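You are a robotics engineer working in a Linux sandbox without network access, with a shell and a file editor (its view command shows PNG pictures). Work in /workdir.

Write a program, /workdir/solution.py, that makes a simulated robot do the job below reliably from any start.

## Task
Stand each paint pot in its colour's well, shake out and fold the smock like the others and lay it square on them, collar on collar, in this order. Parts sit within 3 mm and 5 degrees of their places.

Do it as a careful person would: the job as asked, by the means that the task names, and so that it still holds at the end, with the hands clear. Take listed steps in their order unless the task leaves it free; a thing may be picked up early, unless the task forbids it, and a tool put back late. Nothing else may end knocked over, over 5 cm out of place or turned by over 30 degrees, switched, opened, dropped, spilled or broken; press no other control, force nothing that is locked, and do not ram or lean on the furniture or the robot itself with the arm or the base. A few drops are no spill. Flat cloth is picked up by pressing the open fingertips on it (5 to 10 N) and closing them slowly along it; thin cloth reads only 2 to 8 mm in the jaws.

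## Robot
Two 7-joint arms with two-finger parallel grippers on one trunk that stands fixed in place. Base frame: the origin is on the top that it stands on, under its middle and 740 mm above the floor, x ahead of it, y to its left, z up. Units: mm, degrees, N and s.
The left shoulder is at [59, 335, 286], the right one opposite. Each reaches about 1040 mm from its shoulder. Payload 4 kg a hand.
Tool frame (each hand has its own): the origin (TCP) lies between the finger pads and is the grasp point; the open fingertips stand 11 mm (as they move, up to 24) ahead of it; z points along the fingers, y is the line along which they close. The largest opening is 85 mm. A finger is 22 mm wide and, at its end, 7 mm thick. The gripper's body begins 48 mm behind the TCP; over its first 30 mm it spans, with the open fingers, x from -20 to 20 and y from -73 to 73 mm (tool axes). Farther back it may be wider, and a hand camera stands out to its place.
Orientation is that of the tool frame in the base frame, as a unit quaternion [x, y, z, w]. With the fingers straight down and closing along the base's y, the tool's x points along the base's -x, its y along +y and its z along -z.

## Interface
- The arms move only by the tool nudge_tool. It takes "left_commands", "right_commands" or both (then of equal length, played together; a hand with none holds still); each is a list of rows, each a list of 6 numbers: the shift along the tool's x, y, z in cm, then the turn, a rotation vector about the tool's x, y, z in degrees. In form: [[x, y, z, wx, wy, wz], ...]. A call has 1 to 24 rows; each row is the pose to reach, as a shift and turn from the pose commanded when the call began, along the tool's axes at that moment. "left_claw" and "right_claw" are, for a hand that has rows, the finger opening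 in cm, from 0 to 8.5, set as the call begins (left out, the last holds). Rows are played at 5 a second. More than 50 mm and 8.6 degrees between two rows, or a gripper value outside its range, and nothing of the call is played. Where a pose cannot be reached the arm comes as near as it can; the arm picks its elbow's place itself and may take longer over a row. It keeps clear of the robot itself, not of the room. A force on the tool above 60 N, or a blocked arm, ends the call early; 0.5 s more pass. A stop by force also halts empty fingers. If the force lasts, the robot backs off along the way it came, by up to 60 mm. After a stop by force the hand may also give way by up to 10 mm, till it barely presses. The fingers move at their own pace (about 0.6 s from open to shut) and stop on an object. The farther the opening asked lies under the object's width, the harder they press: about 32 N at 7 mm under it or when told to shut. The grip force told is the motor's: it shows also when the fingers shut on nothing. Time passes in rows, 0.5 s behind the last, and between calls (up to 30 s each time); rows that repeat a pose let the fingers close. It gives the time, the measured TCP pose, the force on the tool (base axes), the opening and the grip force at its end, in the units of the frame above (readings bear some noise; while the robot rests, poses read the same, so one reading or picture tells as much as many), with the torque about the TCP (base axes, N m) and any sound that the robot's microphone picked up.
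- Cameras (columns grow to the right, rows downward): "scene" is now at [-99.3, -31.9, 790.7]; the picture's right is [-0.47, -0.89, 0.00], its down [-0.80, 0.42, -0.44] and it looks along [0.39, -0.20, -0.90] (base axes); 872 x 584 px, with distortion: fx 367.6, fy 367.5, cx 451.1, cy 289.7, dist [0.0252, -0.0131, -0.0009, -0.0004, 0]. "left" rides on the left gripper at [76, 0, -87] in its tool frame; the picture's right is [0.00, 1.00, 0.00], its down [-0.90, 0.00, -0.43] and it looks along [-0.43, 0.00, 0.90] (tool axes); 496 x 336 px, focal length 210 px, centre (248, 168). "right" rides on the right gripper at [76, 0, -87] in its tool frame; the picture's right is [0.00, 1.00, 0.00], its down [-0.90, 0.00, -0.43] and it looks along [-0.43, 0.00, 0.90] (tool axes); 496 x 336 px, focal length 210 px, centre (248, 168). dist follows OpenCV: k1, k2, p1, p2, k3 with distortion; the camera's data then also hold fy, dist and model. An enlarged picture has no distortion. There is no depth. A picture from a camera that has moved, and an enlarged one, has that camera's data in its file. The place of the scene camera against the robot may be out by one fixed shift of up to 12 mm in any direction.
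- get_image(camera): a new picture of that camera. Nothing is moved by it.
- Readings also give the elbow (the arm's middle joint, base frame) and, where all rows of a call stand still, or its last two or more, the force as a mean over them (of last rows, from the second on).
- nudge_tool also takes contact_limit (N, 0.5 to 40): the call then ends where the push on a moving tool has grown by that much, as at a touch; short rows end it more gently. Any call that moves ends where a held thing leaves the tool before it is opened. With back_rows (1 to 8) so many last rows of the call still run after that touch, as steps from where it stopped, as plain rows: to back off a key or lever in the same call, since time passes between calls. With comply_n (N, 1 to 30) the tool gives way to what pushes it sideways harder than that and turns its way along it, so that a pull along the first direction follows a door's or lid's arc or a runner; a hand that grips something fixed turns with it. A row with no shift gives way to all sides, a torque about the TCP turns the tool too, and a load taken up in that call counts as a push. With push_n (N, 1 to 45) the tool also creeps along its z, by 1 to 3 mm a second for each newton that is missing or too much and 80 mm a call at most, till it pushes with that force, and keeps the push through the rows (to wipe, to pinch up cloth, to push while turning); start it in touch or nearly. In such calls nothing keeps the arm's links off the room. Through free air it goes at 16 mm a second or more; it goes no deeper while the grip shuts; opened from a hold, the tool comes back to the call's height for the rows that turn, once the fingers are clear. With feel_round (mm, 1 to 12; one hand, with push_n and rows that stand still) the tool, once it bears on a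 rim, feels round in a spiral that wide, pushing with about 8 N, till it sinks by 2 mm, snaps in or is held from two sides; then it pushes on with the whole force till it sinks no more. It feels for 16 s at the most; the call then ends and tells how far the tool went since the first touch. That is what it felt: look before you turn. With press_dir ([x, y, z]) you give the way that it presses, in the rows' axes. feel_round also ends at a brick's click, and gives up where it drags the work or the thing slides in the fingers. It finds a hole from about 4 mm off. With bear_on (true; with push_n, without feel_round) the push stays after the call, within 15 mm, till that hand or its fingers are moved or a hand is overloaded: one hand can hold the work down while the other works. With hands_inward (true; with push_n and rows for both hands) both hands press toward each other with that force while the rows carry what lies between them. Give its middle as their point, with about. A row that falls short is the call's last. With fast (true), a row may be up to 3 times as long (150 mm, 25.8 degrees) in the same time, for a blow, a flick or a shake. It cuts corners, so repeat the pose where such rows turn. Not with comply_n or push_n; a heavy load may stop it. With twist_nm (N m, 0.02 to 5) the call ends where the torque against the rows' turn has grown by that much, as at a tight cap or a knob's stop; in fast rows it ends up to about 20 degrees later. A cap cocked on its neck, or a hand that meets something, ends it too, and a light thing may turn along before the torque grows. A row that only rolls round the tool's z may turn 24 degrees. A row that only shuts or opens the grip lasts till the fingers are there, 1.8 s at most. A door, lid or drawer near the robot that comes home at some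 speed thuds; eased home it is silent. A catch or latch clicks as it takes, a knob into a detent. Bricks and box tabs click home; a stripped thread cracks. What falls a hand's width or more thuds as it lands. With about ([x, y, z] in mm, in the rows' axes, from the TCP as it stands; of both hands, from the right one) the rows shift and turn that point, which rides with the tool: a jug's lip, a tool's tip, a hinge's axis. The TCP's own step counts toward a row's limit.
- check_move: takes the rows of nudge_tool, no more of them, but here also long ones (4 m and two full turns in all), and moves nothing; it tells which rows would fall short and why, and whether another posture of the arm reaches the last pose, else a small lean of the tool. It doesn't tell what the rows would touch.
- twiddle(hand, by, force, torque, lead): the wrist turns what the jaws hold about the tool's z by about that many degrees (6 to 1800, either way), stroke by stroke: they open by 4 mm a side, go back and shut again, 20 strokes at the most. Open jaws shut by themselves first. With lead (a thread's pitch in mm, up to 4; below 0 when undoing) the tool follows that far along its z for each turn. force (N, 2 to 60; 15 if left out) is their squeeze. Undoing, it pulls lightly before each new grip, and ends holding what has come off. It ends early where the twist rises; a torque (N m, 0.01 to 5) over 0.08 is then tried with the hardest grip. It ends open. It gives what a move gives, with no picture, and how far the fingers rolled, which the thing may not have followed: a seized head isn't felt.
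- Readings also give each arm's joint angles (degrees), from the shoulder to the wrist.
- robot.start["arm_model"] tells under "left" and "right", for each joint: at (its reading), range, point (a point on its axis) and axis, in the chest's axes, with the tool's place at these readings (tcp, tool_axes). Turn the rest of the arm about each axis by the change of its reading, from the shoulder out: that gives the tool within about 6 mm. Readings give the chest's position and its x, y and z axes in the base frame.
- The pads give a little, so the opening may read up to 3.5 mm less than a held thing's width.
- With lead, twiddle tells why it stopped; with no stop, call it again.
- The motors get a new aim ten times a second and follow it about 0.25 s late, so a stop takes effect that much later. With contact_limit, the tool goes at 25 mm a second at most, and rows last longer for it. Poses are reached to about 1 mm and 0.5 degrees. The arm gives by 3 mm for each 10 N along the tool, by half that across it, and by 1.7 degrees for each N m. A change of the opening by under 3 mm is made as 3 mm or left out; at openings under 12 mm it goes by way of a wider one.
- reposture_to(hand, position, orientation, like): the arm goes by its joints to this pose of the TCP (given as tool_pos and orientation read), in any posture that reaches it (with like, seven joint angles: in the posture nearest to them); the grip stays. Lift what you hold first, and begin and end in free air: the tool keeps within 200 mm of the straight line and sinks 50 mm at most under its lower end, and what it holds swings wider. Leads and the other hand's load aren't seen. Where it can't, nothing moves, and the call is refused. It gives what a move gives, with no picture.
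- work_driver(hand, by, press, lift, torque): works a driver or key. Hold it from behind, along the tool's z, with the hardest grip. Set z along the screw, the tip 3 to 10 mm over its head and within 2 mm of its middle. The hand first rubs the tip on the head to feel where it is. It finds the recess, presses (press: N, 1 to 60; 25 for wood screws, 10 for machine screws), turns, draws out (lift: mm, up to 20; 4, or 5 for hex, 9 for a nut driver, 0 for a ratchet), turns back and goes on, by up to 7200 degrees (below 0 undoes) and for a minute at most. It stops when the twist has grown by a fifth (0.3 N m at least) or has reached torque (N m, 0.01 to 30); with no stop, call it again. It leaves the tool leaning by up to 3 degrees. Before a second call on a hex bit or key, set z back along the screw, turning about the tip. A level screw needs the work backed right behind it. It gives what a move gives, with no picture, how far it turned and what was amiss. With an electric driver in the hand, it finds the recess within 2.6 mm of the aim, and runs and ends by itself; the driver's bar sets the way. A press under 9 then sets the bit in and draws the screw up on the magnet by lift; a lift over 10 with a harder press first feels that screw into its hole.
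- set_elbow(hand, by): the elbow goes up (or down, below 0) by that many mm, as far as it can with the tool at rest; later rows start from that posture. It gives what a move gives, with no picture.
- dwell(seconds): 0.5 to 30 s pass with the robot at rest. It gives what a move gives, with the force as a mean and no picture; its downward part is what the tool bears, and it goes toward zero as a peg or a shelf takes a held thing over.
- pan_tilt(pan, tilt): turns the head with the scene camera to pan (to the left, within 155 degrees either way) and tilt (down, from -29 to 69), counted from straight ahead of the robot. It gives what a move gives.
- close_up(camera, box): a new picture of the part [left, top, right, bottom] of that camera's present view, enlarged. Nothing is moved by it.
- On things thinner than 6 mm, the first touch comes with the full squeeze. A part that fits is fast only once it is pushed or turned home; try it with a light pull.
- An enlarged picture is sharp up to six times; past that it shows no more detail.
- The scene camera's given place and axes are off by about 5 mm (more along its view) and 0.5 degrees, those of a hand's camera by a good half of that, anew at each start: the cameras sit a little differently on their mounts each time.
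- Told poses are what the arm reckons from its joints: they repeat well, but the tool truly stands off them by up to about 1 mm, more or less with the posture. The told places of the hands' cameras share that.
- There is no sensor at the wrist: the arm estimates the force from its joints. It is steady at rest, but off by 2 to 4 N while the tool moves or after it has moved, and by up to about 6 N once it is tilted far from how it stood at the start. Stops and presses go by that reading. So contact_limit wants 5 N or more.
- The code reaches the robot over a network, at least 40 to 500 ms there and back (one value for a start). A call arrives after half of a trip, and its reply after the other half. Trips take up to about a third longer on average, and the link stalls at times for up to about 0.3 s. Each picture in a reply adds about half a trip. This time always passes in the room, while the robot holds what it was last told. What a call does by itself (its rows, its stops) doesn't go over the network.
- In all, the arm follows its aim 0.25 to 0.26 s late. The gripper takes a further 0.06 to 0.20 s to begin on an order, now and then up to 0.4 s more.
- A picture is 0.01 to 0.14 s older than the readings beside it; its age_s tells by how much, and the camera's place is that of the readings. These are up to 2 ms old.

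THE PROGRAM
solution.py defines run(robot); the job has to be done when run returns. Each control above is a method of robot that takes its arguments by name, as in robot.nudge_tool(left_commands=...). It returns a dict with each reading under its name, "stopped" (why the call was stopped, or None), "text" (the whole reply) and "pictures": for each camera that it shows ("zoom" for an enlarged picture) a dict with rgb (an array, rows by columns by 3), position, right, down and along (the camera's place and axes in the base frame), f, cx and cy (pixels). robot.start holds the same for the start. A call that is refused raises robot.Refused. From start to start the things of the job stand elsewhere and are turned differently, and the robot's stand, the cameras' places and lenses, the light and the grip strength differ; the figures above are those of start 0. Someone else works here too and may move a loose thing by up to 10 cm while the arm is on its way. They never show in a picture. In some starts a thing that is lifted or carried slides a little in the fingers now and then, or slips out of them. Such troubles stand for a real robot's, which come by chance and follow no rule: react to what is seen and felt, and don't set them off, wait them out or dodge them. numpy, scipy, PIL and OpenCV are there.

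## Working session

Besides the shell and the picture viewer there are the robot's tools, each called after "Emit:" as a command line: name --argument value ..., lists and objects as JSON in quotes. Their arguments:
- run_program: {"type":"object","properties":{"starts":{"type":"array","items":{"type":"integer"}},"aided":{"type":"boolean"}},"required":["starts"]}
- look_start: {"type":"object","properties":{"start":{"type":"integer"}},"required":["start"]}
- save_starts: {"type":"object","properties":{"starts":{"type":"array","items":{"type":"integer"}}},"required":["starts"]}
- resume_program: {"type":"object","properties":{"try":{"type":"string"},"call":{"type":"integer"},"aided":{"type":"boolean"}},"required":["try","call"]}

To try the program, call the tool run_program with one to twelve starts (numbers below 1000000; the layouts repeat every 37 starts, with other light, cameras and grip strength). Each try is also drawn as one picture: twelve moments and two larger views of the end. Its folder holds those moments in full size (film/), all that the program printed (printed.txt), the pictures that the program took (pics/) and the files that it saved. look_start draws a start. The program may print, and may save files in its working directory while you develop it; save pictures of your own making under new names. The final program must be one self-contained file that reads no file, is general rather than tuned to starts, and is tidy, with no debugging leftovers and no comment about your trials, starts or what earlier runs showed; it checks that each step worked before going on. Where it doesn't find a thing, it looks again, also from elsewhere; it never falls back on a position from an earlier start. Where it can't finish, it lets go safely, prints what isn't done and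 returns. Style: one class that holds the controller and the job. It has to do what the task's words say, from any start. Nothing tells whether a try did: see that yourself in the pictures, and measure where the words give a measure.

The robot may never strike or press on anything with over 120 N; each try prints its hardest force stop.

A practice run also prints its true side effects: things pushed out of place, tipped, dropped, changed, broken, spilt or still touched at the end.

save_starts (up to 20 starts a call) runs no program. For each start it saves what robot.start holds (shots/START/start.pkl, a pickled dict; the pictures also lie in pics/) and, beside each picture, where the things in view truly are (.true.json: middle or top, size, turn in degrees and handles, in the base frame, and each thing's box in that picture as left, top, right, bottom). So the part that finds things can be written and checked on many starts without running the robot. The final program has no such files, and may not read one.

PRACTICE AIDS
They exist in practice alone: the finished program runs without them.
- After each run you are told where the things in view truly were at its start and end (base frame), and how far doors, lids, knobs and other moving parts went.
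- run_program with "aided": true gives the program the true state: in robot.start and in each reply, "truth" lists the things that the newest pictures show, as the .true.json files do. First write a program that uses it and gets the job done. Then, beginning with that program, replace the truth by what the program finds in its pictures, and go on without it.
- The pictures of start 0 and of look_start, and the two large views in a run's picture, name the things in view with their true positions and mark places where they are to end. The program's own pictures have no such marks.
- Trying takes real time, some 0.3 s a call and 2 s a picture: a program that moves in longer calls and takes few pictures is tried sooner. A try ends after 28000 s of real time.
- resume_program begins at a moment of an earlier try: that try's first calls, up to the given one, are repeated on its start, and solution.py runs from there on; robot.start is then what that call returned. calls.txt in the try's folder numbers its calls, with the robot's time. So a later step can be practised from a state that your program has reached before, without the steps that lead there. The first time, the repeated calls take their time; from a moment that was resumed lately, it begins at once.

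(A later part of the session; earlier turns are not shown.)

```bash
cd /workdir && ls && wc -l src/*.py && cat src/a_head.py
```

```text
dev
pics
runs
shots
solution.py
src
start0
  200 src/a_head.py
  251 src/b_core.py
  339 src/c_pots.py
    3 src/z_note.py
  793 total
"""Stand the paint pots in their wells, then shake out, fold and stack the smock.

Lengths are in mm and angles in degrees, in the robot's base frame. A hand pose is
[x, y, z, yaw, lean x, lean y]: the point of the shut fingertips, the heading of the
camera side with the fingers down, and the way the fingers then swing from the vertical.
"""
import itertools

import cv2
import numpy as np
from scipy.optimize import least_squares
from scipy.spatial.transform import Rotation

HANDS = ('left', 'right')
OTHER = {'left': 'right', 'right': 'left'}

# The robot
UPPER_ARM, FOREARM, WRIST_TO_TIP, TCP_TO_TIP, PAD_TO_TIP = 421, 314, 334, 24, 12
CAMERA_FROM_TIP = np.array([76., 0., -111.])
CLEAR_ROWS = 0.57   # share of a hand camera's rows that the fingers never cover

# The pots and their holder
COLOURS = ('red', 'orange', 'green', 'blue', 'black')
POT_RADIUS, POT_HEIGHT, LID_RADIUS, LID_HEIGHT = 17.5, 45, 18.7, 10.5
HOLE_RADIUS, RING_RADIUS, BOARD_TOP, WELL_FLOOR, HOLDER_TOP = 18.2, 24, 9, 17.5, 27
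PAD_HEIGHT = 39     # where the pads grip a standing pot, over its foot
CARRY_HEIGHT = 105


def heading(angle):
    return np.array([np.cos(np.radians(angle)), np.sin(np.radians(angle))])


def bearing(vector):
    return np.degrees(np.arctan2(vector[1], vector[0]))


def wrap(angle):
    return (angle + 180) % 360 - 180


def across(vector):
    return np.array([-vector[1], vector[0]])


def norm(vector):
    return np.linalg.norm(vector, axis=-1)


def pose(point, z, yaw, lean=(0, 0)):
    return np.array([point[0], point[1], z, yaw, lean[0], lean[1]], float)


def swing(lean):
    return Rotation.from_rotvec([lean[1], -lean[0], 0], degrees=True).as_matrix()


def axes(p):
    """The tool's axes at a pose, as the columns of a matrix."""
    c, s = heading(p[3])
    return swing(p[4:]) @ np.array([[c, s, 0], [s, -c, 0], [0, 0, -1]])


def pose_of(tip, frame):
    """The pose with these tool axes and this fingertip point."""
    flat = norm(frame[:2, 2])
    lean = frame[:2, 2] / max(flat, 1e-9) * np.degrees(np.arctan2(flat, -frame[2, 2]))
    return pose(tip, tip[2], bearing(swing(lean).T @ frame[:, 0]), lean)


def lifted(points, z):
    points = np.asarray(points, float)
    return np.concatenate([points, np.full(points.shape[:-1] + (1,), float(z))], -1)


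def project(picture, points):
    """Pixel places of points in space; far outside the picture for those it can't show."""
    rays = np.asarray(points, float) - picture['position']
    depth = np.maximum(rays @ picture['along'], 1e-3)
    x, y = rays @ picture['right'] / depth, rays @ picture['down'] / depth
    r2 = np.minimum(x * x + y * y, 3)
    k1, k2, p1, p2, k3 = picture.get('dist', np.zeros(5))
    gain = 1 + k1 * r2 + k2 * r2 ** 2 + k3 * r2 ** 3
    x, y = np.clip(x, -5, 5), np.clip(y, -5, 5)
    x, y = x * gain + 2 * p1 * x * y + p2 * (r2 + 2 * x * x), y * gain + p1 * (r2 + 2 * y * y) + 2 * p2 * x * y
    return np.stack([picture['cx'] + picture['f'] * x, picture['cy'] + picture.get('fy', picture['f']) * y], -1)


def sample(picture, points):
    """Colours at a grid of points in space, with the table's colour as 1; NaN where unseen."""
    uv = project(picture, points).astype(np.float32)
    return cv2.remap(picture['tones'], uv[..., 0], uv[..., 1], cv2.INTER_LINEAR,
                     borderMode=cv2.BORDER_CONSTANT, borderValue=(np.nan,) * 3)


def grid(centre, reach, step):
    """A square grid of plane points; x grows with the row and y with the column."""
    line = np.arange(-reach, reach + step / 2, step)
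    return np.stack(np.meshgrid(centre[0] + line, centre[1] + line, indexing='ij'), -1)


def coloured(tones, name):
    """Mask of the samples that have a material's colour."""
    r, g, b = np.moveaxis(tones, -1, 0)
    if name == 'red':
        return (g < 0.5 * r) & (b < 0.55 * r) & (b > 0.7 * g) & (r > 0.35)
    if name == 'orange':
        return (g < 0.64 * r) & (b < 0.34 * r) & (b < 0.68 * g) & (r > 0.45)
    if name == 'green':
        return (r < 0.82 * g) & (b < 0.8 * g) & (g > 0.2)
    if name == 'blue':
        return (r < 0.72 * b) & (g < 0.76 * b) & (b > 0.35)
    if name == 'black':
        return (r < 0.58) & (g < 0.48) & (b < 0.52) & (np.ptp(tones, axis=-1) < 0.16)
    if name == 'beech':
        return (g > 0.53 * r) & (g < 0.72 * r) & (b >= 0.34 * r) & (b < 0.58 * r) & (r > 0.7)
    if name == 'wood':
        return (g > 0.53 * r) & (g < 0.88 * r) & (b >= 0.34 * r) & (b < 0.78 * r)
    if name == 'cloth':
        return (g >= 0.62 * r) & (g < 0.95 * r) & (b < 0.42 * r) & (b < 0.52 * g) & (r > 0.3)
    return (abs(r - g) < 0.04 * g) & (abs(b - g) < 0.08 * g) & (g > 0.45)


def disc(radius):
    line = np.arange(-int(radius), int(radius) + 1)
    return (np.hypot(line[:, None], line) <= radius).astype(np.uint8)


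def tidy(mask, close, opening):
    """Bridges gaps and drops specks of these radii (in cells)."""
    mask = cv2.morphologyEx(mask.astype(np.uint8), cv2.MORPH_CLOSE, disc(close))
    return cv2.morphologyEx(mask, cv2.MORPH_OPEN, disc(opening)) > 0


def blobs(mask):
    """The connected parts of a mask, with their holes filled, the largest first."""
    outlines = cv2.findContours(mask.astype(np.uint8), cv2.RETR_EXTERNAL, cv2.CHAIN_APPROX_NONE)[0]
    outlines = sorted(outlines, key=cv2.contourArea, reverse=True)[:8]
    return [cv2.drawContours(np.zeros(mask.shape, np.uint8), [o], 0, 1, -1) > 0 for o in outlines]


def rim(mask):
    return mask & (cv2.erode(mask.astype(np.uint8), disc(1)) == 0)


def climb(score, starts, steps, halvings=4):
    """The best of some rows of parameters, improved in ever smaller steps, and its score."""
    starts = np.asarray(starts, float)
    best = starts[score(starts).argmax()]
    moves = np.array(list(itertools.product((0, -1, 1), repeat=len(best)))) * steps
    for _ in range(60):
        scores = score(best + moves)
        best = best + moves[scores.argmax()]
        if scores.argmax() == 0:
            moves, halvings = moves / 2, halvings - 1
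            if halvings < 0:
                break
    return best, scores.max()


def contrast(picture, points, normals):
    """How clearly the picture shows an edge along each row of points in space."""
    steps = [norm(np.log((sample(picture, points + gap * normals) + 0.05)
                         / (sample(picture, points - gap * normals) + 0.05))) for gap in (0.4, 1, 2.5)]
    return np.tanh(np.nan_to_num(steps) * 1.5).mean((0, 2))


def fit_circle(picture, guess, reach, radii, free_height=False):
    """Middle and contrast of level circles about one point within reach of a guess."""
    normals = np.tile(lifted(heading(np.arange(0, 360, 7.5)).T, 0), (len(radii), 1))
    outline = np.repeat(radii, 48)[:, None] * normals
    return climb(lambda middles: contrast(picture, middles[:, None] + outline, normals),
                 lifted(grid(guess, reach, 1).reshape(-1, 2), guess[2]), [0.5, 0.5, 4 * free_height])


def fit_held_pot(picture, foot, frame):
    """Shift (along x and z of a frame) from its expected foot, and contrast, of a pot that is gripped along y."""
    lid, base = (lifted(heading(angles).T, 0) for angles in (np.r_[130:231:5], np.r_[-50:51:5]))
    outline = np.vstack([LID_RADIUS * lid + [0, 0, POT_HEIGHT - 0.5], POT_RADIUS * base + [0, 0, 0.5]]) @ frame.T
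    normals = np.vstack([lid, base]) @ frame.T
    return climb(lambda shifts: contrast(picture, foot + (shifts @ frame[:, ::2].T)[:, None] + outline, normals),
                 list(itertools.product(range(-9, 10), range(-14, 10))), [0.5, 0.5])


def fit_lying_pot(picture, guess):
    """Middle, heading of the lid and contrast of a lying pot that is seen from above."""
    along = np.linspace(-POT_HEIGHT / 2 + 2, POT_HEIGHT / 2 - 1.5, 16)
    radii = np.where(along > POT_HEIGHT / 2 - LID_HEIGHT, LID_RADIUS, POT_RADIUS)
    arc = heading(np.linspace(25, 155, 8)).T
    outline = np.vstack([np.c_[along, side * radii, 0 * along + 2, np.tile([0, side, 0], (16, 1))] for side in (-1, 1)]
                        + [np.c_[np.full(8, end * POT_HEIGHT / 2), radius * arc, np.tile([end, 0, 0], (8, 1))]
                           for end, radius in ((-1, POT_RADIUS - 1), (1, LID_RADIUS - 1))])

    def score(pots):
        turns = Rotation.from_euler('z', pots[:, 3:], degrees=True).as_matrix().transpose(0, 2, 1)
        return contrast(picture, pots[:, None, :3] + outline[:, :3] @ turns, outline[:, 3:] @ turns)

    starts = [[*point, LID_RADIUS, angle] for point in grid(guess, 6, 3).reshape(-1, 2) for angle in range(0, 180, 9)]
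    first = climb(score, starts, [1, 1, 3, 3])
    return max(first, climb(score, [first[0] + [0, 0, 0, 180]], [1, 1, 3, 3]), key=lambda fit: fit[1])
```

```bash
cd /workdir && cat src/b_core.py
```

```text
class Job:
    """The controller and the job."""

    def __init__(self, robot):
        self.robot = robot
        self.state = robot.start
        chest = np.array(self.state['chest position'])
        models = self.state['arm_model']
        self.shoulder = {h: chest + [*models[h]['point'][0][:2], models[h]['point'][1][2]] for h in HANDS}
        self.handed = {h: np.sign(models[h]['axis'][0][2]) for h in HANDS}
        self.table_colour = {}
        self.mount_error = {}
        self.scene_shift = np.zeros(3)
        self.last_hand, self.lid_width = 'right', 2 * LID_RADIUS
        self.forward = self.leftward = self.far = self.left = None
        self.wells, self.pots, self.seated = {}, {}, set()

    # ---------------------------------------------------------------- arms

    def call(self, control, **arguments):
        reply = getattr(self.robot, control)(**arguments)
        if 'left_tool_pos' in reply:
            self.state = reply
        return reply

    def where(self, hand):
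        frame = Rotation.from_quat(self.state[hand + '_orientation']).as_matrix()
        return pose_of(np.array(self.state[hand + '_tool_pos']) + TCP_TO_TIP * frame[:, 2], frame)

    def width(self, hand):
        return self.state[hand + '_grip_width']

    def posture(self, hand, p):
        """Elbow, wrist and the wrist's bend and roll at a pose, with the elbow at its highest."""
        fingers = axes(p)[:, 2]
        wrist = p[:3] - WRIST_TO_TIP * fingers
        span = wrist - self.shoulder[hand]
        length = np.clip(norm(span), UPPER_ARM - FOREARM + 1, UPPER_ARM + FOREARM - 1)
        corner = np.arccos((UPPER_ARM ** 2 + length ** 2 - FOREARM ** 2) / (2 * UPPER_ARM * length))
        rise = np.arctan2(span[2], norm(span[:2])) + corner
        elbow = self.shoulder[hand] + UPPER_ARM * np.r_[np.cos(rise) * heading(bearing(span)), np.sin(rise)]
        bend = np.degrees(np.arccos(np.clip(fingers @ (wrist - elbow) / norm(wrist - elbow), -1, 1)))
        return elbow, wrist, bend, wrap(p[3] - bearing(span))

    def in_reach(self, hand, p):
        elbow, wrist, bend, _ = self.posture(hand, p)
        span = wrist - self.shoulder[hand]
        apart = norm(wrist[:2] - self.shoulder[OTHER[hand]][:2]) > 200 and norm(wrist[:2]) > 90
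        return 268 < norm(span) < 705 and norm(span[:2]) > 170 and bend < 111 and apart

    def reachable(self, hand, p):
        """The pose, leaned toward or away from the shoulder by as little as brings it in reach."""
        outward = heading(bearing(p[:2] - self.shoulder[hand][:2]))
        frame = axes(p)
        for angle in sorted(range(-50, 86, 2), key=abs):
            leaned = pose_of(p[:3], swing(outward * angle) @ frame)
            if self.in_reach(hand, leaned):
                return leaned
        return p

    def between(self, hand, a, b, share):
        """A pose on the way from a to b; the wrist turns the way that stays inside its range."""
        roll = [self.posture(hand, p)[3] for p in (a, b)]
        swept = wrap((b[3] - roll[1]) - (a[3] - roll[0]))
        step = b - a
        step[3] = roll[1] - roll[0] + swept
        return a + share * step

    def rows(self, ways, step, turn):
        """Poses of equal number for the hands, through their waypoints, in steps that the arm takes."""
        paths = {h: [self.where(h)] for h in ways}
        for leg in zip(*ways.values()):
            ends = {h: (paths[h][-1], self.reachable(h, p)) for h, p in zip(ways, leg)}
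            count = 1
            while True:
                legs = {h: [self.reachable(h, self.between(h, a, b, (i + 1) / count)) for i in range(count)]
                        for h, (a, b) in ends.items()}
                excess = max(self.stride(a, b, step, turn) for h in ways
                             for a, b in zip([paths[h][-1]] + legs[h], legs[h]))
                if excess <= 1 or count > 60:
                    break
                count = max(count + 1, int(np.ceil(count * min(excess, 2 if count > 1 else 60))))
            for h in ways:
                paths[h] += legs[h]
        return {h: path[1:] for h, path in paths.items()}

    @staticmethod
    def stride(a, b, step, turn):
        first, second = axes(a), axes(b)
        shift = norm(b[:3] - a[:3] - TCP_TO_TIP * (second[:, 2] - first[:, 2]))
        angle = np.degrees(np.arccos(np.clip((np.trace(first.T @ second) - 1) / 2, -1, 1)))
        return max(shift / step, angle / turn)

    def play(self, paths, claws=None, **options):
        """Plays poses as rows; returns why the robot stopped, if it did."""
        for first in range(0, len(next(iter(paths.values()))), 24):
            arguments = dict(options)
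            for hand, path in paths.items():
                here = self.where(hand)
                frame = axes(here)
                arguments[hand + '_commands'] = [
                    [*(frame.T @ (p[:3] - here[:3] - TCP_TO_TIP * (axes(p)[:, 2] - frame[:, 2])) / 10).tolist(),
                     *Rotation.from_matrix(frame.T @ axes(p)).as_rotvec(degrees=True).tolist()]
                    for p in path[first:first + 24]]
                if claws and hand in claws:
                    arguments[hand + '_claw'] = claws[hand] / 10
            stopped = self.call('nudge_tool', **arguments)['stopped']
            if stopped:
                return stopped
        return None

    def move(self, ways, claws=None, step=45, turn=7.8, rest=0, **options):
        """Takes hands through waypoints; true if they arrive."""
        ways = {h: [w] if isinstance(w, np.ndarray) else w for h, w in ways.items()}
        paths = {h: path + path[-1:] * rest for h, path in self.rows(ways, step, turn).items()}
        if self.play(paths, claws, **options):
            return False
        return all(self.stride(self.where(h), path[-1], 12, 4) < 1 for h, path in paths.items())

    def grip(self, claws, rows=1, **options):
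        arguments = {h + '_commands': [[0] * 6] * rows for h in claws}
        arguments.update({h + '_claw': width / 10 for h, width in claws.items() if width is not None})
        return self.call('nudge_tool', **arguments, **options)

    def raise_elbow(self, hand):
        """Brings back an elbow that has drifted to the side, where it could meet a wall."""
        if norm(self.posture(hand, self.where(hand))[0] - self.state[hand + '_elbow']) > 90:
            try:
                self.call('set_elbow', hand=hand, by=250)
            except self.robot.Refused:
                pass

    def travel(self, hand, goal, claw=None, height=130):
        """Takes one hand to a pose, over the things on the table."""
        here = self.where(hand)
        way = [goal]
        if norm(goal[:2] - here[:2]) > 15 or abs(wrap(goal[3] - here[3])) > 15:
            way = [pose(p, height, p[3], p[4:]) for p in (here, goal) if p[2] < height - 5] + way
        self.raise_elbow(hand)
        return self.move({hand: way}, None if claw is None else {hand: claw})

    def rest_pose(self, hand):
        """Where a hand waits: high over the table, clear of the pots and of the wall on the left."""
        base = self.shoulder[hand][:2]
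        middle = self.holder() @ self.leftward
        side = min(middle + 380, self.left - 150) if hand == 'left' else middle - 420
        offset = np.clip(side - base @ self.leftward, *((-60, 300) if hand == 'left' else (-300, 0)))
        point = base + self.spot(np.sqrt(420 ** 2 - offset ** 2), offset)
        return pose(point, 330, bearing(point - base))

    def park(self, hand):
        goal = self.rest_pose(hand)
        if norm(self.where(hand)[:3] - goal[:3]) > 40 and not self.travel(hand, goal, 85):
            self.unwind(hand)

    def unwind(self, hand):
        """Goes by the joints to the rest pose, with the elbow up and the wrist in mid range."""
        goal = self.rest_pose(hand)
        elbow, wrist, bend, _ = self.posture(hand, goal)
        slope = np.degrees(np.arccos((elbow - self.shoulder[hand])[2] / UPPER_ARM))
        joints = [self.handed[hand] * goal[3], slope, 0, 180 - bend - slope, 0, bend, 0]
        try:
            self.call('reposture_to', hand=hand, position=(goal[:3] + [0, 0, TCP_TO_TIP]).tolist(),
                      orientation=Rotation.from_matrix(axes(goal)).as_quat().tolist(), like=list(map(float, joints)))
        except self.robot.Refused:
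            self.travel(hand, goal)

    # ---------------------------------------------------------------- cameras

    def camera_pose(self, hand, point, height, yaw, pitch=0):
        """The pose that puts a hand's camera at this height over a point."""
        p = pose(point, height, yaw, heading(yaw) * pitch)
        for _ in range(3):
            p[:3] = np.r_[point, height] - axes(p) @ CAMERA_FROM_TIP
            p = self.reachable(hand, p)
        return p

    def view_pose(self, hand, point, height, yaw):
        """A pose whose camera, at this height, has a point in the middle of its free view."""
        p = self.camera_pose(hand, point[:2], height, yaw, 5)
        for _ in range(2):
            sight = axes(p) @ [-0.16, 0, 1]
            p = self.camera_pose(hand, point[:2] + sight[:2] / sight[2] * (height - point[2]), height, yaw, 5)
        return p

    def corrected(self, picture, error):
        """A hand camera's picture with the error of its mount (shift, turn; camera axes) taken out."""
        frame = np.array([picture[k] for k in ('right', 'down', 'along')]).T
        right, down, along = (frame @ Rotation.from_rotvec(error[3:], degrees=True).as_matrix()).T
        return dict(picture, position=picture['position'] + frame @ error[:3], right=right, down=down, along=along)

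    def prepared(self, camera, picture, whole):
        """Adds a picture's colours as shares of the table's, which takes out the light and the cast."""
        rgb = cv2.GaussianBlur(picture['rgb'].astype(np.float32), (0, 0), 0.7)
        if whole:
            points = grid((200, -100), 900, 15)
            bare = norm(points - [150, -100]) < 450 if self.far is None else self.on_table(points, 20)
            seen = sample(dict(picture, tones=rgb), lifted(points, 0))[bare]
            r, g, b = seen.T
            seen = seen[(r < 1.14 * g) & (r > 0.75 * g) & (b > 0.68 * g) & (b < 1.1 * g) & (g > 70)]
            if len(seen) > 60 or camera not in self.table_colour:
                self.table_colour[camera] = np.median(seen if len(seen) else rgb.reshape(-1, 3), 0)
        picture = dict(picture, tones=rgb / self.table_colour[camera])
        if camera == 'scene':
            return dict(picture, position=picture['position'] + self.scene_shift)
        return self.corrected(picture, self.mount_error[camera]) if camera in self.mount_error else picture

    def look(self, camera):
        picture = self.prepared(camera, self.call('get_image', camera=camera)['pictures'][camera], True)
        if camera != 'scene':
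            picture['tones'][int(CLEAR_ROWS * len(picture['tones'])):] = np.nan
        return picture

    def enlarge(self, camera, picture, point, reach):
        """A close-up of what lies within reach of a point that the picture shows."""
        corners = project(picture, lifted(grid(point, reach, 2 * reach), point[2])).reshape(-1, 2)
        size = picture['tones'].shape[1::-1]
        low = np.clip(corners.min(0), 0, np.subtract(size, 24))
        box = [*low, *np.clip(corners.max(0), low + 24, size)]
        reply = self.call('close_up', camera=camera, box=[int(x) for x in box])
        return self.prepared(camera, reply['pictures']['zoom'], False)

    # ---------------------------------------------------------------- the table

    def on_table(self, points, margin=0):
        """Which plane points lie between the robot and the table's far edge."""
        ahead = points @ self.forward
        return (ahead > self.far - 760) & (ahead < self.far - margin)

    def spot(self, ahead, aside):
        """The plane point with these coordinates along the table's axes."""
        return ahead * self.forward + aside * self.leftward

    def find_table(self, picture):
        """Finds the table's far edge and its axes; true if a long straight edge shows."""
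        points = grid((200, -150), 1100, 4)
        tones = sample(picture, lifted(points, 0))
        top = np.any(blobs(tidy(coloured(tones, 'table'), 2, 4))[:2], 0)
        inside = cv2.erode(np.isfinite(tones[..., 0]).astype(np.uint8), disc(4)) > 0
        border = points[rim(top) & inside]
        best = 0
        for angle in np.arange(-60, 60, 0.25):
            counts, steps = np.histogram(border @ heading(angle), np.arange(250, 1000, 3))
            counts = np.convolve(counts, [1, 2, 1], 'same')
            if counts.max() > best:
                best, self.forward, self.far = counts.max(), heading(angle), steps[counts.argmax()] + 3.5
        self.leftward = across(self.forward)
        bare = tidy(coloured(tones, 'table'), 1, 6) & self.on_table(points, 30)
        self.left = np.percentile(points[bare] @ self.leftward, 99.5) if bare.any() else 0
        return best > 100
```

```bash
cd /workdir && cat src/c_pots.py; cat src/z_note.py; cat dev/trace.py dev/p2.py dev/build.py
```

```text
    # ---------------------------------------------------------------- finding pots and wells

    def find_wells(self, picture):
        """The rough middle of each coloured well that the picture shows in the beech holder."""
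        points = grid((300, 0), 500, 2)
        tones = sample(picture, lifted(points, HOLDER_TOP))
        beech = (coloured(tones, 'beech') & self.on_table(points, 20)).astype(np.float32)
        near = cv2.filter2D(beech, -1, disc(45) / disc(45).sum())
        holder = norm(points - points.reshape(-1, 2)[near.argmax()]) < 130
        inner = np.pad(disc(12), 4).astype(np.float32)
        outer = disc(16) - np.pad(disc(13), 3).astype(np.float32)
        surround = cv2.filter2D(beech, -1, outer / outer.sum())
        wells = {}
        for colour in COLOURS:
            mask = tidy(coloured(tones, colour), 2, 1).astype(np.float32)
            score = (cv2.filter2D(mask, -1, inner / inner.sum() - outer / outer.sum()) + surround / 2) * holder
            if score.max() > 0.8:
                wells[colour] = points.reshape(-1, 2)[score.argmax()]
        return wells

    def find_pots(self, picture):
        """The rough middle of each pot that the picture shows outside its well."""
        middle = np.mean(list(self.wells.values()), 0)
        points = grid(middle, 600, 2.5)
        tones = sample(picture, lifted(points, 28))
        free = self.on_table(points, -45)
        for well in self.wells.values():
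            free &= norm(points - well) > RING_RADIUS + 7
        pots = {}
        for colour in set(COLOURS) - self.seated:
            found = [points[b] for b in blobs(tidy(coloured(tones, colour) & free, 5, 3))]
            found = [p.mean(0) for p in found if 100 < len(p) < 620 and norm(p - p.mean(0)).max() < 52]
            found = [p for p in found if norm(p - [-30, 0]) > 115]
            if found:
                pots[colour] = min(found, key=lambda p: norm(p - self.pots.get(colour, middle)))
        return pots

    def survey(self):
        """Finds the table and the wells with the head camera, turning it if need be; true if found."""
        for view in (None, (0, 60), (-30, 55), (25, 55)):
            if view:
                self.call('pan_tilt', pan=view[0], tilt=view[1])
            picture = self.look('scene')
            if self.find_table(picture):
                self.wells = self.find_wells(picture)
                if len(self.wells) == len(COLOURS):
                    return True
        return False

    def holder(self):
        return np.mean(list(self.wells.values()), 0)

    def ring(self, picture, colour):
        """The middle of a well's ring in a close view, or None."""
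        centre, clearness = fit_circle(picture, np.r_[self.wells[colour], HOLDER_TOP], 8, [HOLE_RADIUS, RING_RADIUS])
        inside = coloured(sample(picture, lifted(grid(centre, 16, 2), HOLDER_TOP)), colour)
        self.note('ring', colour, centre, round(clearness, 2), inside.mean().round(2))
        return centre[:2] if clearness > 0.4 and inside.mean() > 0.25 else None

    def calibrate(self, hand):
        """Finds how a hand's camera sits on its mount, and the wells, from three views of the holder."""
        rough = self.holder()
        outward = bearing(rough - self.shoulder[hand][:2])
        sightings = []
        for turn, height in ((-75, 280), (0, 400), (75, 280), (0, 250)):
            self.travel(hand, self.view_pose(hand, np.r_[self.holder(), HOLDER_TOP], height, outward + turn), 85)
            picture = self.look(hand)
            self.wells.update(self.find_wells(picture))
            picture = self.enlarge(hand, picture, np.r_[self.holder(), HOLDER_TOP], 100)
            rings = {colour: self.ring(picture, colour) for colour in COLOURS}
            sightings += [(picture, COLOURS.index(colour), project(picture, np.r_[centre, HOLDER_TOP]))
                          for colour, centre in rings.items() if centre is not None]

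        def misfit(unknown):
            wells = lifted(unknown[6:].reshape(-1, 2), HOLDER_TOP)
            off = [(project(self.corrected(picture, unknown[:6]), wells[index]) - pixel) / picture['f'] * 260
                   for picture, index, pixel in sightings]
            return np.concatenate(off + [unknown[:3] / 30, unknown[3:6] / 3])

        if len(sightings) < 10 or len({index for _, index, _ in sightings}) < len(COLOURS):
            return False
        fit = least_squares(misfit, np.r_[np.zeros(6), np.ravel([self.wells[c] for c in COLOURS])],
                            loss='cauchy', f_scale=0.5)
        self.wells = dict(zip(COLOURS, fit.x[6:].reshape(-1, 2)))
        if not self.mount_error:
            self.scene_shift = np.r_[self.holder() - rough, 0]
            self.far += self.scene_shift[:2] @ self.forward
        self.mount_error[hand] = fit.x[:6]
        self.note('calibrate', hand, len(sightings), fit.x, np.abs(fit.fun[:-6]).max(), self.scene_shift)
        return True

    def hover(self, hand, point, yaw=None, carrying=False):
        """Brings a hand's camera straight over a point, facing a way that keeps the point in view."""
        outward = bearing(point - self.shoulder[hand][:2])
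        yaws = [outward + turn for turn in (0, 50, -50, 90, -90, 130, -130)]
        if yaw is not None:
            yaws.insert(0, yaw)
        poses = [self.camera_pose(hand, point, 215, angle, 5) for angle in yaws]
        poses = [p for p in poses if p[4:] @ heading(p[3]) > 0 and norm(p[:2]) > 125] or poses
        self.travel(hand, min(poses, key=lambda p: max(norm(p[4:]), 12)), None if carrying else 85, CARRY_HEIGHT)
        return self.look(hand)

    def measure_pot(self, hand, colour):
        """A pot's middle and, if it lies, the heading of its lid; None if it isn't where it was seen."""
        guess = self.pots[colour]
        for _ in range(4):
            picture = self.hover(hand, guess)
            points = grid(guess, 150, 1.5)
            mask = coloured(sample(picture, lifted(points, 35)), colour) & self.on_table(points, -45)
            mask &= norm(points - self.wells[colour]) > RING_RADIUS + 4
            found = [points[b] for b in blobs(tidy(tidy(mask, 1, 3), 7, 5))]
            found = [p.mean(0) for p in found if 200 < len(p) < 2200]
            guess = min(found, key=lambda p: norm(p - guess), default=guess)
            if norm(guess - picture['position'][:2]) < 13:
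                zoom = self.enlarge(hand, picture, np.r_[guess, 35], 45)
                lid, roundness = fit_circle(zoom, np.r_[guess, POT_HEIGHT + 5], 8 if found else 18, [LID_RADIUS], True)
                barrel, straightness = fit_lying_pot(zoom, guess)
                self.note('pot', colour, lid, round(roundness, 2), barrel, round(straightness, 2))
                if max(roundness, straightness) < 0.5:
                    return None
                around = sample(zoom, lifted(grid(guess, 32, 4), 0))
                on_wood = coloured(around, 'wood').sum() > coloured(around, 'table').sum() and self.on_table(guess, 40)
                if roundness < straightness:
                    return np.r_[barrel[:2], LID_RADIUS + BOARD_TOP * on_wood], barrel[3]
                foot = min((0, BOARD_TOP, HOLDER_TOP)[int(on_wood):], key=lambda z: abs(z + POT_HEIGHT - lid[2]))
                return np.r_[lid[:2], foot + POT_HEIGHT / 2], None
        return None

    # ---------------------------------------------------------------- moving pots

    def room(self, p, opening, colour):
        """How far the hand at a pose stays from the mast and from all pots but one."""
        half = opening / 2
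        hand = [[x, side * y, z] for side in (-1, 1) for x, y, z in (
            (-11, half + 3, -1), (11, half + 3, -1), (0, half + 14, -9), (-11, half + 14, -9), (11, half + 14, -9),
            (0, half + 22, -35), (0, 60, -72), (95, 20, -99), (60, 20, -99), (-55, 20, -106), (80, 45, -150))]
        points = p[:3] + hand @ axes(p).T
        others = [self.wells[c] if c in self.seated else self.pots.get(c) for c in COLOURS if c != colour]
        gaps = [np.maximum(norm(points[:, :2] - other) - LID_RADIUS, points[:, 2] - 58).min()
                for other in others if other is not None]
        return min(gaps + [norm(points[:, :2]).min() - 75])

    def best_pose(self, hand, colour, point, pitch, yaws, opening):
        """Of the poses with the pads on a point, the one with most room and least twist, and its cost."""
        best = (np.inf, None)
        for yaw in yaws:
            p = pose(point, point[2], yaw, heading(yaw) * pitch)
            p[:3] += PAD_TO_TIP * axes(p)[:, 2]
            roll = abs(self.posture(hand, p)[3])
            if roll < 150 and self.in_reach(hand, p) and self.in_reach(hand, p + [0, 0, 70, 0, 0, 0]):
                cost = roll / 30 + 3 * max(0, 9 - self.room(p, opening, colour))
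                best = min(best, (cost, p), key=lambda option: option[0])
        return best

    def free_spots(self, colour):
        """Bare places on the table, with room to turn a pot, that both arms reach."""
        spots = grid(self.holder(), 420, 35).reshape(-1, 2)
        beside = abs((spots - self.holder()) @ self.leftward)
        good = self.on_table(spots, 110) & (beside > 210) & (beside < 360) & (norm(spots) > 270)
        good &= (spots - self.holder()) @ self.forward > -60
        for other in set(self.pots) - self.seated - {colour}:
            good &= norm(spots - self.pots[other]) > 160
        return sorted(spots[good], key=lambda spot: norm(spot - [330, 0]))[:4]

    def routes(self, hand, colour, middle, lid):
        """Ways to bring a pot nearer to its well: cost, pick and place pose, width, and whether it is the well."""
        around = np.arange(0, 360, 15)
        spots = self.free_spots(colour)
        legs = []
        for pitch in (0, 10, -10, 20, -20, 30):
            if lid is None:
                pads = middle + [0, 0, PAD_HEIGHT - POT_HEIGHT / 2]
                pick = (pads, pitch, around, 38)
                legs.append((0, pick, (np.r_[self.wells[colour], WELL_FLOOR + PAD_HEIGHT], pitch, around), True))
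                legs += [(40, pick, (np.r_[spot, PAD_HEIGHT], pitch, around), False) for spot in spots[:1]]
            else:
                height = LID_RADIUS + 5 + abs(pitch) / 6
                for turn, width in ((0, 37), (90, POT_HEIGHT)):
                    pick = (middle + [0, 0, height - LID_RADIUS], pitch, [lid + turn, lid + turn + 180], width)
                    for spot in spots[:2]:
                        sideways = bearing(spot - self.shoulder[hand][:2]) + turn + 90
                        legs.append((40 + turn / 45, pick, (np.r_[spot, height], pitch, [sideways, sideways + 180]), False))
        if lid is not None and middle[2] < LID_RADIUS + 1 and norm(middle[:2] - self.holder()) > 190:
            pick = (middle + np.r_[12 * heading(lid), 3], -35, [lid], 38)
            legs += [(0, pick, (np.r_[spot, POT_HEIGHT / 2 + 12], 55, around), False) for spot in spots]
        for cost, (pads, pitch, yaws, width), place, home in legs:
            first = self.best_pose(hand, colour, pads, pitch, yaws, width + 10)
            second = self.best_pose(hand, colour, *place, width + 8)
            yield cost + abs(pitch) / 3 + first[0] + second[0], first[1], second[1], width, home

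    def take_pot(self, hand, pick, width):
        """Grips a pot and lifts it; true if it is in the fingers."""
        back = -axes(pick)[:, 2]
        above = pick + np.r_[back * 45, 0, 0, 0]
        if not (self.travel(hand, above, width + 12, CARRY_HEIGHT) and self.move({hand: pick}, step=12)):
            return False
        self.grip({hand: width - 9}, 2)
        return (abs(self.width(hand) - width) < 5
                and self.move({hand: pose(pick, CARRY_HEIGHT, pick[3], pick[4:])}, step=25)
                and abs(self.width(hand) - width) < 5)

    def holds_pot(self, hand):
        return self.width(hand) > 32

    def lower(self, hand, place, gap):
        """Lowers a held pot, slowly over the last gap, till it bears; gives how far above the place that is."""
        above = place + [0, 0, gap, 0, 0, 0]
        if self.travel(hand, above + [0, 0, 15, 0, 0, 0], height=CARRY_HEIGHT) and self.move({hand: above}, step=8, rest=1):
            self.move({hand: place - [0, 0, 6, 0, 0, 0]}, step=3, contact_limit=6)
        return self.where(hand)[2] - place[2]

    def let_go(self, hand, opening):
        """Opens the fingers a little and draws them back along their own axis."""
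        here = self.where(hand)
        self.grip({hand: opening}, 2)
        clear = here - np.r_[axes(here)[:, 2] * 40, 0, 0, 0]
        self.move({hand: [clear, pose(clear, max(clear[2], CARRY_HEIGHT), clear[3], clear[4:])]}, step=30)

    def aim_pot(self, hand, colour, place, slack):
        """The place pose set right by a look at the well and at the held pot; None if the pot has slid."""
        picture = self.hover(hand, self.wells[colour], place[3], True)
        if not self.holds_pot(hand):
            return None
        self.wells[colour] = self.find_wells(picture).get(colour, self.wells[colour])
        centre = self.ring(self.enlarge(hand, picture, np.r_[self.wells[colour], HOLDER_TOP], 35), colour)
        if centre is None:
            return None
        self.wells[colour] = centre
        here = self.where(hand)
        upright = axes(place) @ axes(here).T
        frame = upright.T @ Rotation.from_euler('z', place[3], degrees=True).as_matrix()
        foot = here[:3] - PAD_TO_TIP * axes(here)[:, 2] - PAD_HEIGHT * frame[:, 2]
        shift, clearness = fit_held_pot(self.enlarge(hand, picture, foot + [0, 0, 25], 35), foot, frame)
        self.note('held', colour, shift, round(clearness, 2))
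        if clearness > 0.5:
            if norm(shift) > slack:
                return None
            foot = foot + frame[:, ::2] @ shift
        return np.r_[np.r_[centre, WELL_FLOOR] - upright @ (foot - here[:3]), place[3:]]

    def seat_pot(self, hand, colour, place, slack):
        """Lowers the held pot into its well, feeling for it if it meets the rim; true once it is in."""
        goal = self.aim_pot(hand, colour, place, slack)
        if goal is None:
            return False
        depth = HOLDER_TOP - WELL_FLOOR
        if self.lower(hand, goal, depth + 4) > depth - 2.5 and self.holds_pot(hand):
            self.note('rim', colour, self.where(hand) - goal)
            self.grip({hand: None}, 2, push_n=7, feel_round=3, press_dir=(-axes(goal)[2]).tolist())
        self.note('seat', colour, self.where(hand) - goal)
        return self.holds_pot(hand) and self.where(hand)[2] - goal[2] < depth - 2.5

    def put_aside(self, hand, colour, pick, tip_over):
        """Sets the held pot down on a free spot, upright or else so slanted that it comes to lie."""
        pitch = pick[4:] @ heading(pick[3])
        height, pitch = (33, max(pitch, 0) + 62) if tip_over else (PAD_HEIGHT, pitch)
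        options = [self.best_pose(hand, colour, np.r_[spot, height], pitch, np.arange(0, 360, 15), 50)
                   for spot in self.free_spots(colour)]
        cost, place = min(options, key=lambda option: option[0], default=(np.inf, None))
        self.lower(hand, pick if cost == np.inf else place, 20)

    def stands_in_well(self, hand, colour):
        """Looks from a slant, which tells a pot in the well from an empty well or one on its rim."""
        top, yaw = np.r_[self.wells[colour], WELL_FLOOR + POT_HEIGHT], self.where(hand)[3]
        self.travel(hand, self.camera_pose(hand, top[:2] + 45 * heading(yaw), 225, yaw), height=CARRY_HEIGHT)
        lid, roundness = fit_circle(self.enlarge(hand, self.look(hand), top, 40), top, 5, [LID_RADIUS], True)
        self.note('seated', colour, lid - top, round(roundness, 2))
        return roundness > 0.4 and norm(lid[:2] - top[:2]) < 7 and abs(lid[2] - top[2]) < 6

    def look_for_pots(self):
        """Parks both hands and looks for the pots, with the head and then from above with the hands."""
        for hand in HANDS:
            self.park(hand)
        self.pots = self.find_pots(self.look('scene'))
        for hand, ahead, aside in (('left', 120, 200), ('right', 120, -200), ('right', -60, -60)):
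            if len(self.pots) + len(self.seated) < len(COLOURS):
                point = self.holder() + self.spot(ahead, aside)
                self.travel(hand, self.view_pose(hand, np.r_[point, 0], 520, bearing(self.forward)), 85)
                self.pots = {**self.find_pots(self.look(hand)), **self.pots}
                self.park(hand)

    def advance_pot(self, colour, earlier_moves):
        """Takes a pot one move nearer to its well; false if it has to be looked for again."""
        def cheapest(hand, middle, lid):
            route = min(self.routes(hand, colour, middle, lid), key=lambda r: r[0], default=(np.inf,))
            return (route[0] + 4 * (hand != self.last_hand), hand) + route[1:]

        hand = min(cheapest(h, np.r_[self.pots[colour], 27], None) for h in HANDS)[1]
        for _ in HANDS:
            self.park(OTHER[hand])
            found = self.measure_pot(hand, colour)
            if not found:
                return False
            self.last_hand, self.pots[colour] = hand, found[0][:2]
            cost, hand, *route = min(cheapest(h, *found) for h in HANDS)
            if hand == self.last_hand:
                break
        self.note('route', colour, cost, hand, route)
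        if cost == np.inf or hand != self.last_hand:
            return False
        pick, place, width, home = route
        if not self.take_pot(hand, pick, width):
            if self.holds_pot(hand):
                self.lower(hand, pick, 5)
            self.let_go(hand, width + 12)
            return False
        if found[1] is None:
            self.lid_width = max(self.lid_width, self.width(hand))
        upside_down = found[1] is None and self.width(hand) < self.lid_width - 1.6
        if home and not upside_down and self.seat_pot(hand, colour, place, 3.5 + 1.5 * earlier_moves):
            self.let_go(hand, 46)
            if self.stands_in_well(hand, colour):
                self.seated.add(colour)
                del self.pots[colour]
            return colour in self.seated
        if self.holds_pot(hand) and (home or upside_down):
            self.put_aside(hand, colour, pick, upside_down)
        elif self.holds_pot(hand):
            self.lower(hand, place, 14)
        arrived, here = self.holds_pot(hand), self.where(hand)
        self.pots[colour] = (here[:3] - PAD_TO_TIP * axes(here)[:, 2])[:2]
        self.let_go(hand, width + 14)
        return arrived

    def stand_pots(self):
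        """Stands every pot in its well; true if all are there."""
        for hand in HANDS:
            self.park(OTHER[hand])
            if not (self.calibrate(hand) or self.calibrate(hand)):
                return False
        self.look_for_pots()
        moves = dict.fromkeys(COLOURS, 0)
        while waiting := [c for c in self.pots if moves[c] < 10]:
            colour = min(waiting, key=lambda c: (not 0 < moves[c] < 5, norm(self.pots[c] - self.holder())))
            if not self.advance_pot(colour, moves[colour]):
                self.look_for_pots()
            moves[colour] += 1
        return len(self.seated) == len(COLOURS)

    def note(self, *things):
        pass
import time, pickle, os
np.set_printoptions(precision=1, suppress=True, linewidth=220)
def log(*a, **k):
    with open('log.txt', 'a') as f: print(*a, file=f)
class Traced(Job):
    n = 0; truth = None; quiet = False; t0 = time.time()
    def __init__(s, robot):
        if 'arm_model' not in robot.start:
            robot.start['arm_model'] = pickle.load(open('/workdir/shots/1/start.pkl', 'rb'))['arm_model']
        s.truth = robot.start.get('truth')
        super().__init__(robot)
    def call(s, control, **k):
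        t = time.time()
        try: o = super().call(control, **k)
        except s.robot.Refused as e:
            log(f'[-] {control} REFUSED {e}', flush=True); raise
        s.n += 1
        if o.get('truth'): s.truth = o['truth']
        msg = f'[{s.n}] {control} {k.get("camera", "")} real={time.time()-t:.1f}/{time.time()-s.t0:.0f}'
        if 'left_tool_pos' in o:
            msg += f' t={o["t"]} {o["stopped"] or ""} ' + ' '.join(f'{a}={v}' for a, v in k.items() if 'commands' not in a and a not in ('position', 'orientation', 'like'))
            for h in HANDS:
                if h+'_commands' in k or k.get('hand') == h:
                    msg += f'\n      {h[0].upper()} n={len(k.get(h+"_commands", []))} {s.where(h)} w={o[h+"_grip_width"]} F={o[h+"_wrist_force"]} q={[round(x) for x in o[h+"_joint angles"]]}'
            extra = [l for l in o['text'].split('\n') if l.split(':')[0] not in o and l != o['stopped']]
            if extra: msg += '\n      ' + ' | '.join(extra)
        elif control == 'check_move': msg += ' ' + o['text']
        log(msg)
        return o
    def move(s, ways, *a, **k):
        ok = super().move(ways, *a, **k)
        if not ok: log('   SHORT', {h: (w if isinstance(w, np.ndarray) else w[-1]) for h, w in ways.items()}, flush=True)
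        return ok
    def note(s, *things): log('NOTE', *things)
    def keep(s, name, picture, **more):
        p = {k: v for k, v in picture.items() if k != 'tones'}
        p.update(more, truth=s.truth, table=dict(s.table_colour), state={k: v for k, v in s.state.items() if k != 'pictures'})
        pickle.dump(p, open(f'{s.n:03d}_{name}.pkl', 'wb'))
    def memo(s):
        pickle.dump({k: v for k, v in s.__dict__.items() if k not in ('robot', 'state', 'truth')}, open(f'memo_{s.n:03d}.pkl', 'wb'))
    def recall(s, path):
        s.__dict__.update(pickle.load(open(path, 'rb')))
def run(robot):
    j = Traced(robot)
    print(j.survey(), j.left - j.holder() @ j.leftward)
    for h in HANDS: j.unwind(h)
    print('pots', j.stand_pots())
    for h in HANDS: j.park(h)
    j.look('scene'); j.memo()
import sys, glob
src=''.join(open(f).read() for f in sorted(glob.glob('/workdir/src/*.py')))
open('/workdir/dev/job.py','w').write(src)
if len(sys.argv)>1:
    if sys.argv[1]=='final': open('/workdir/solution.py','w').write(src)
    else: open('/workdir/solution.py','w').write(src+'\n'+open('/workdir/dev/trace.py').read()+'\n'+open(sys.argv[1]).read())
```

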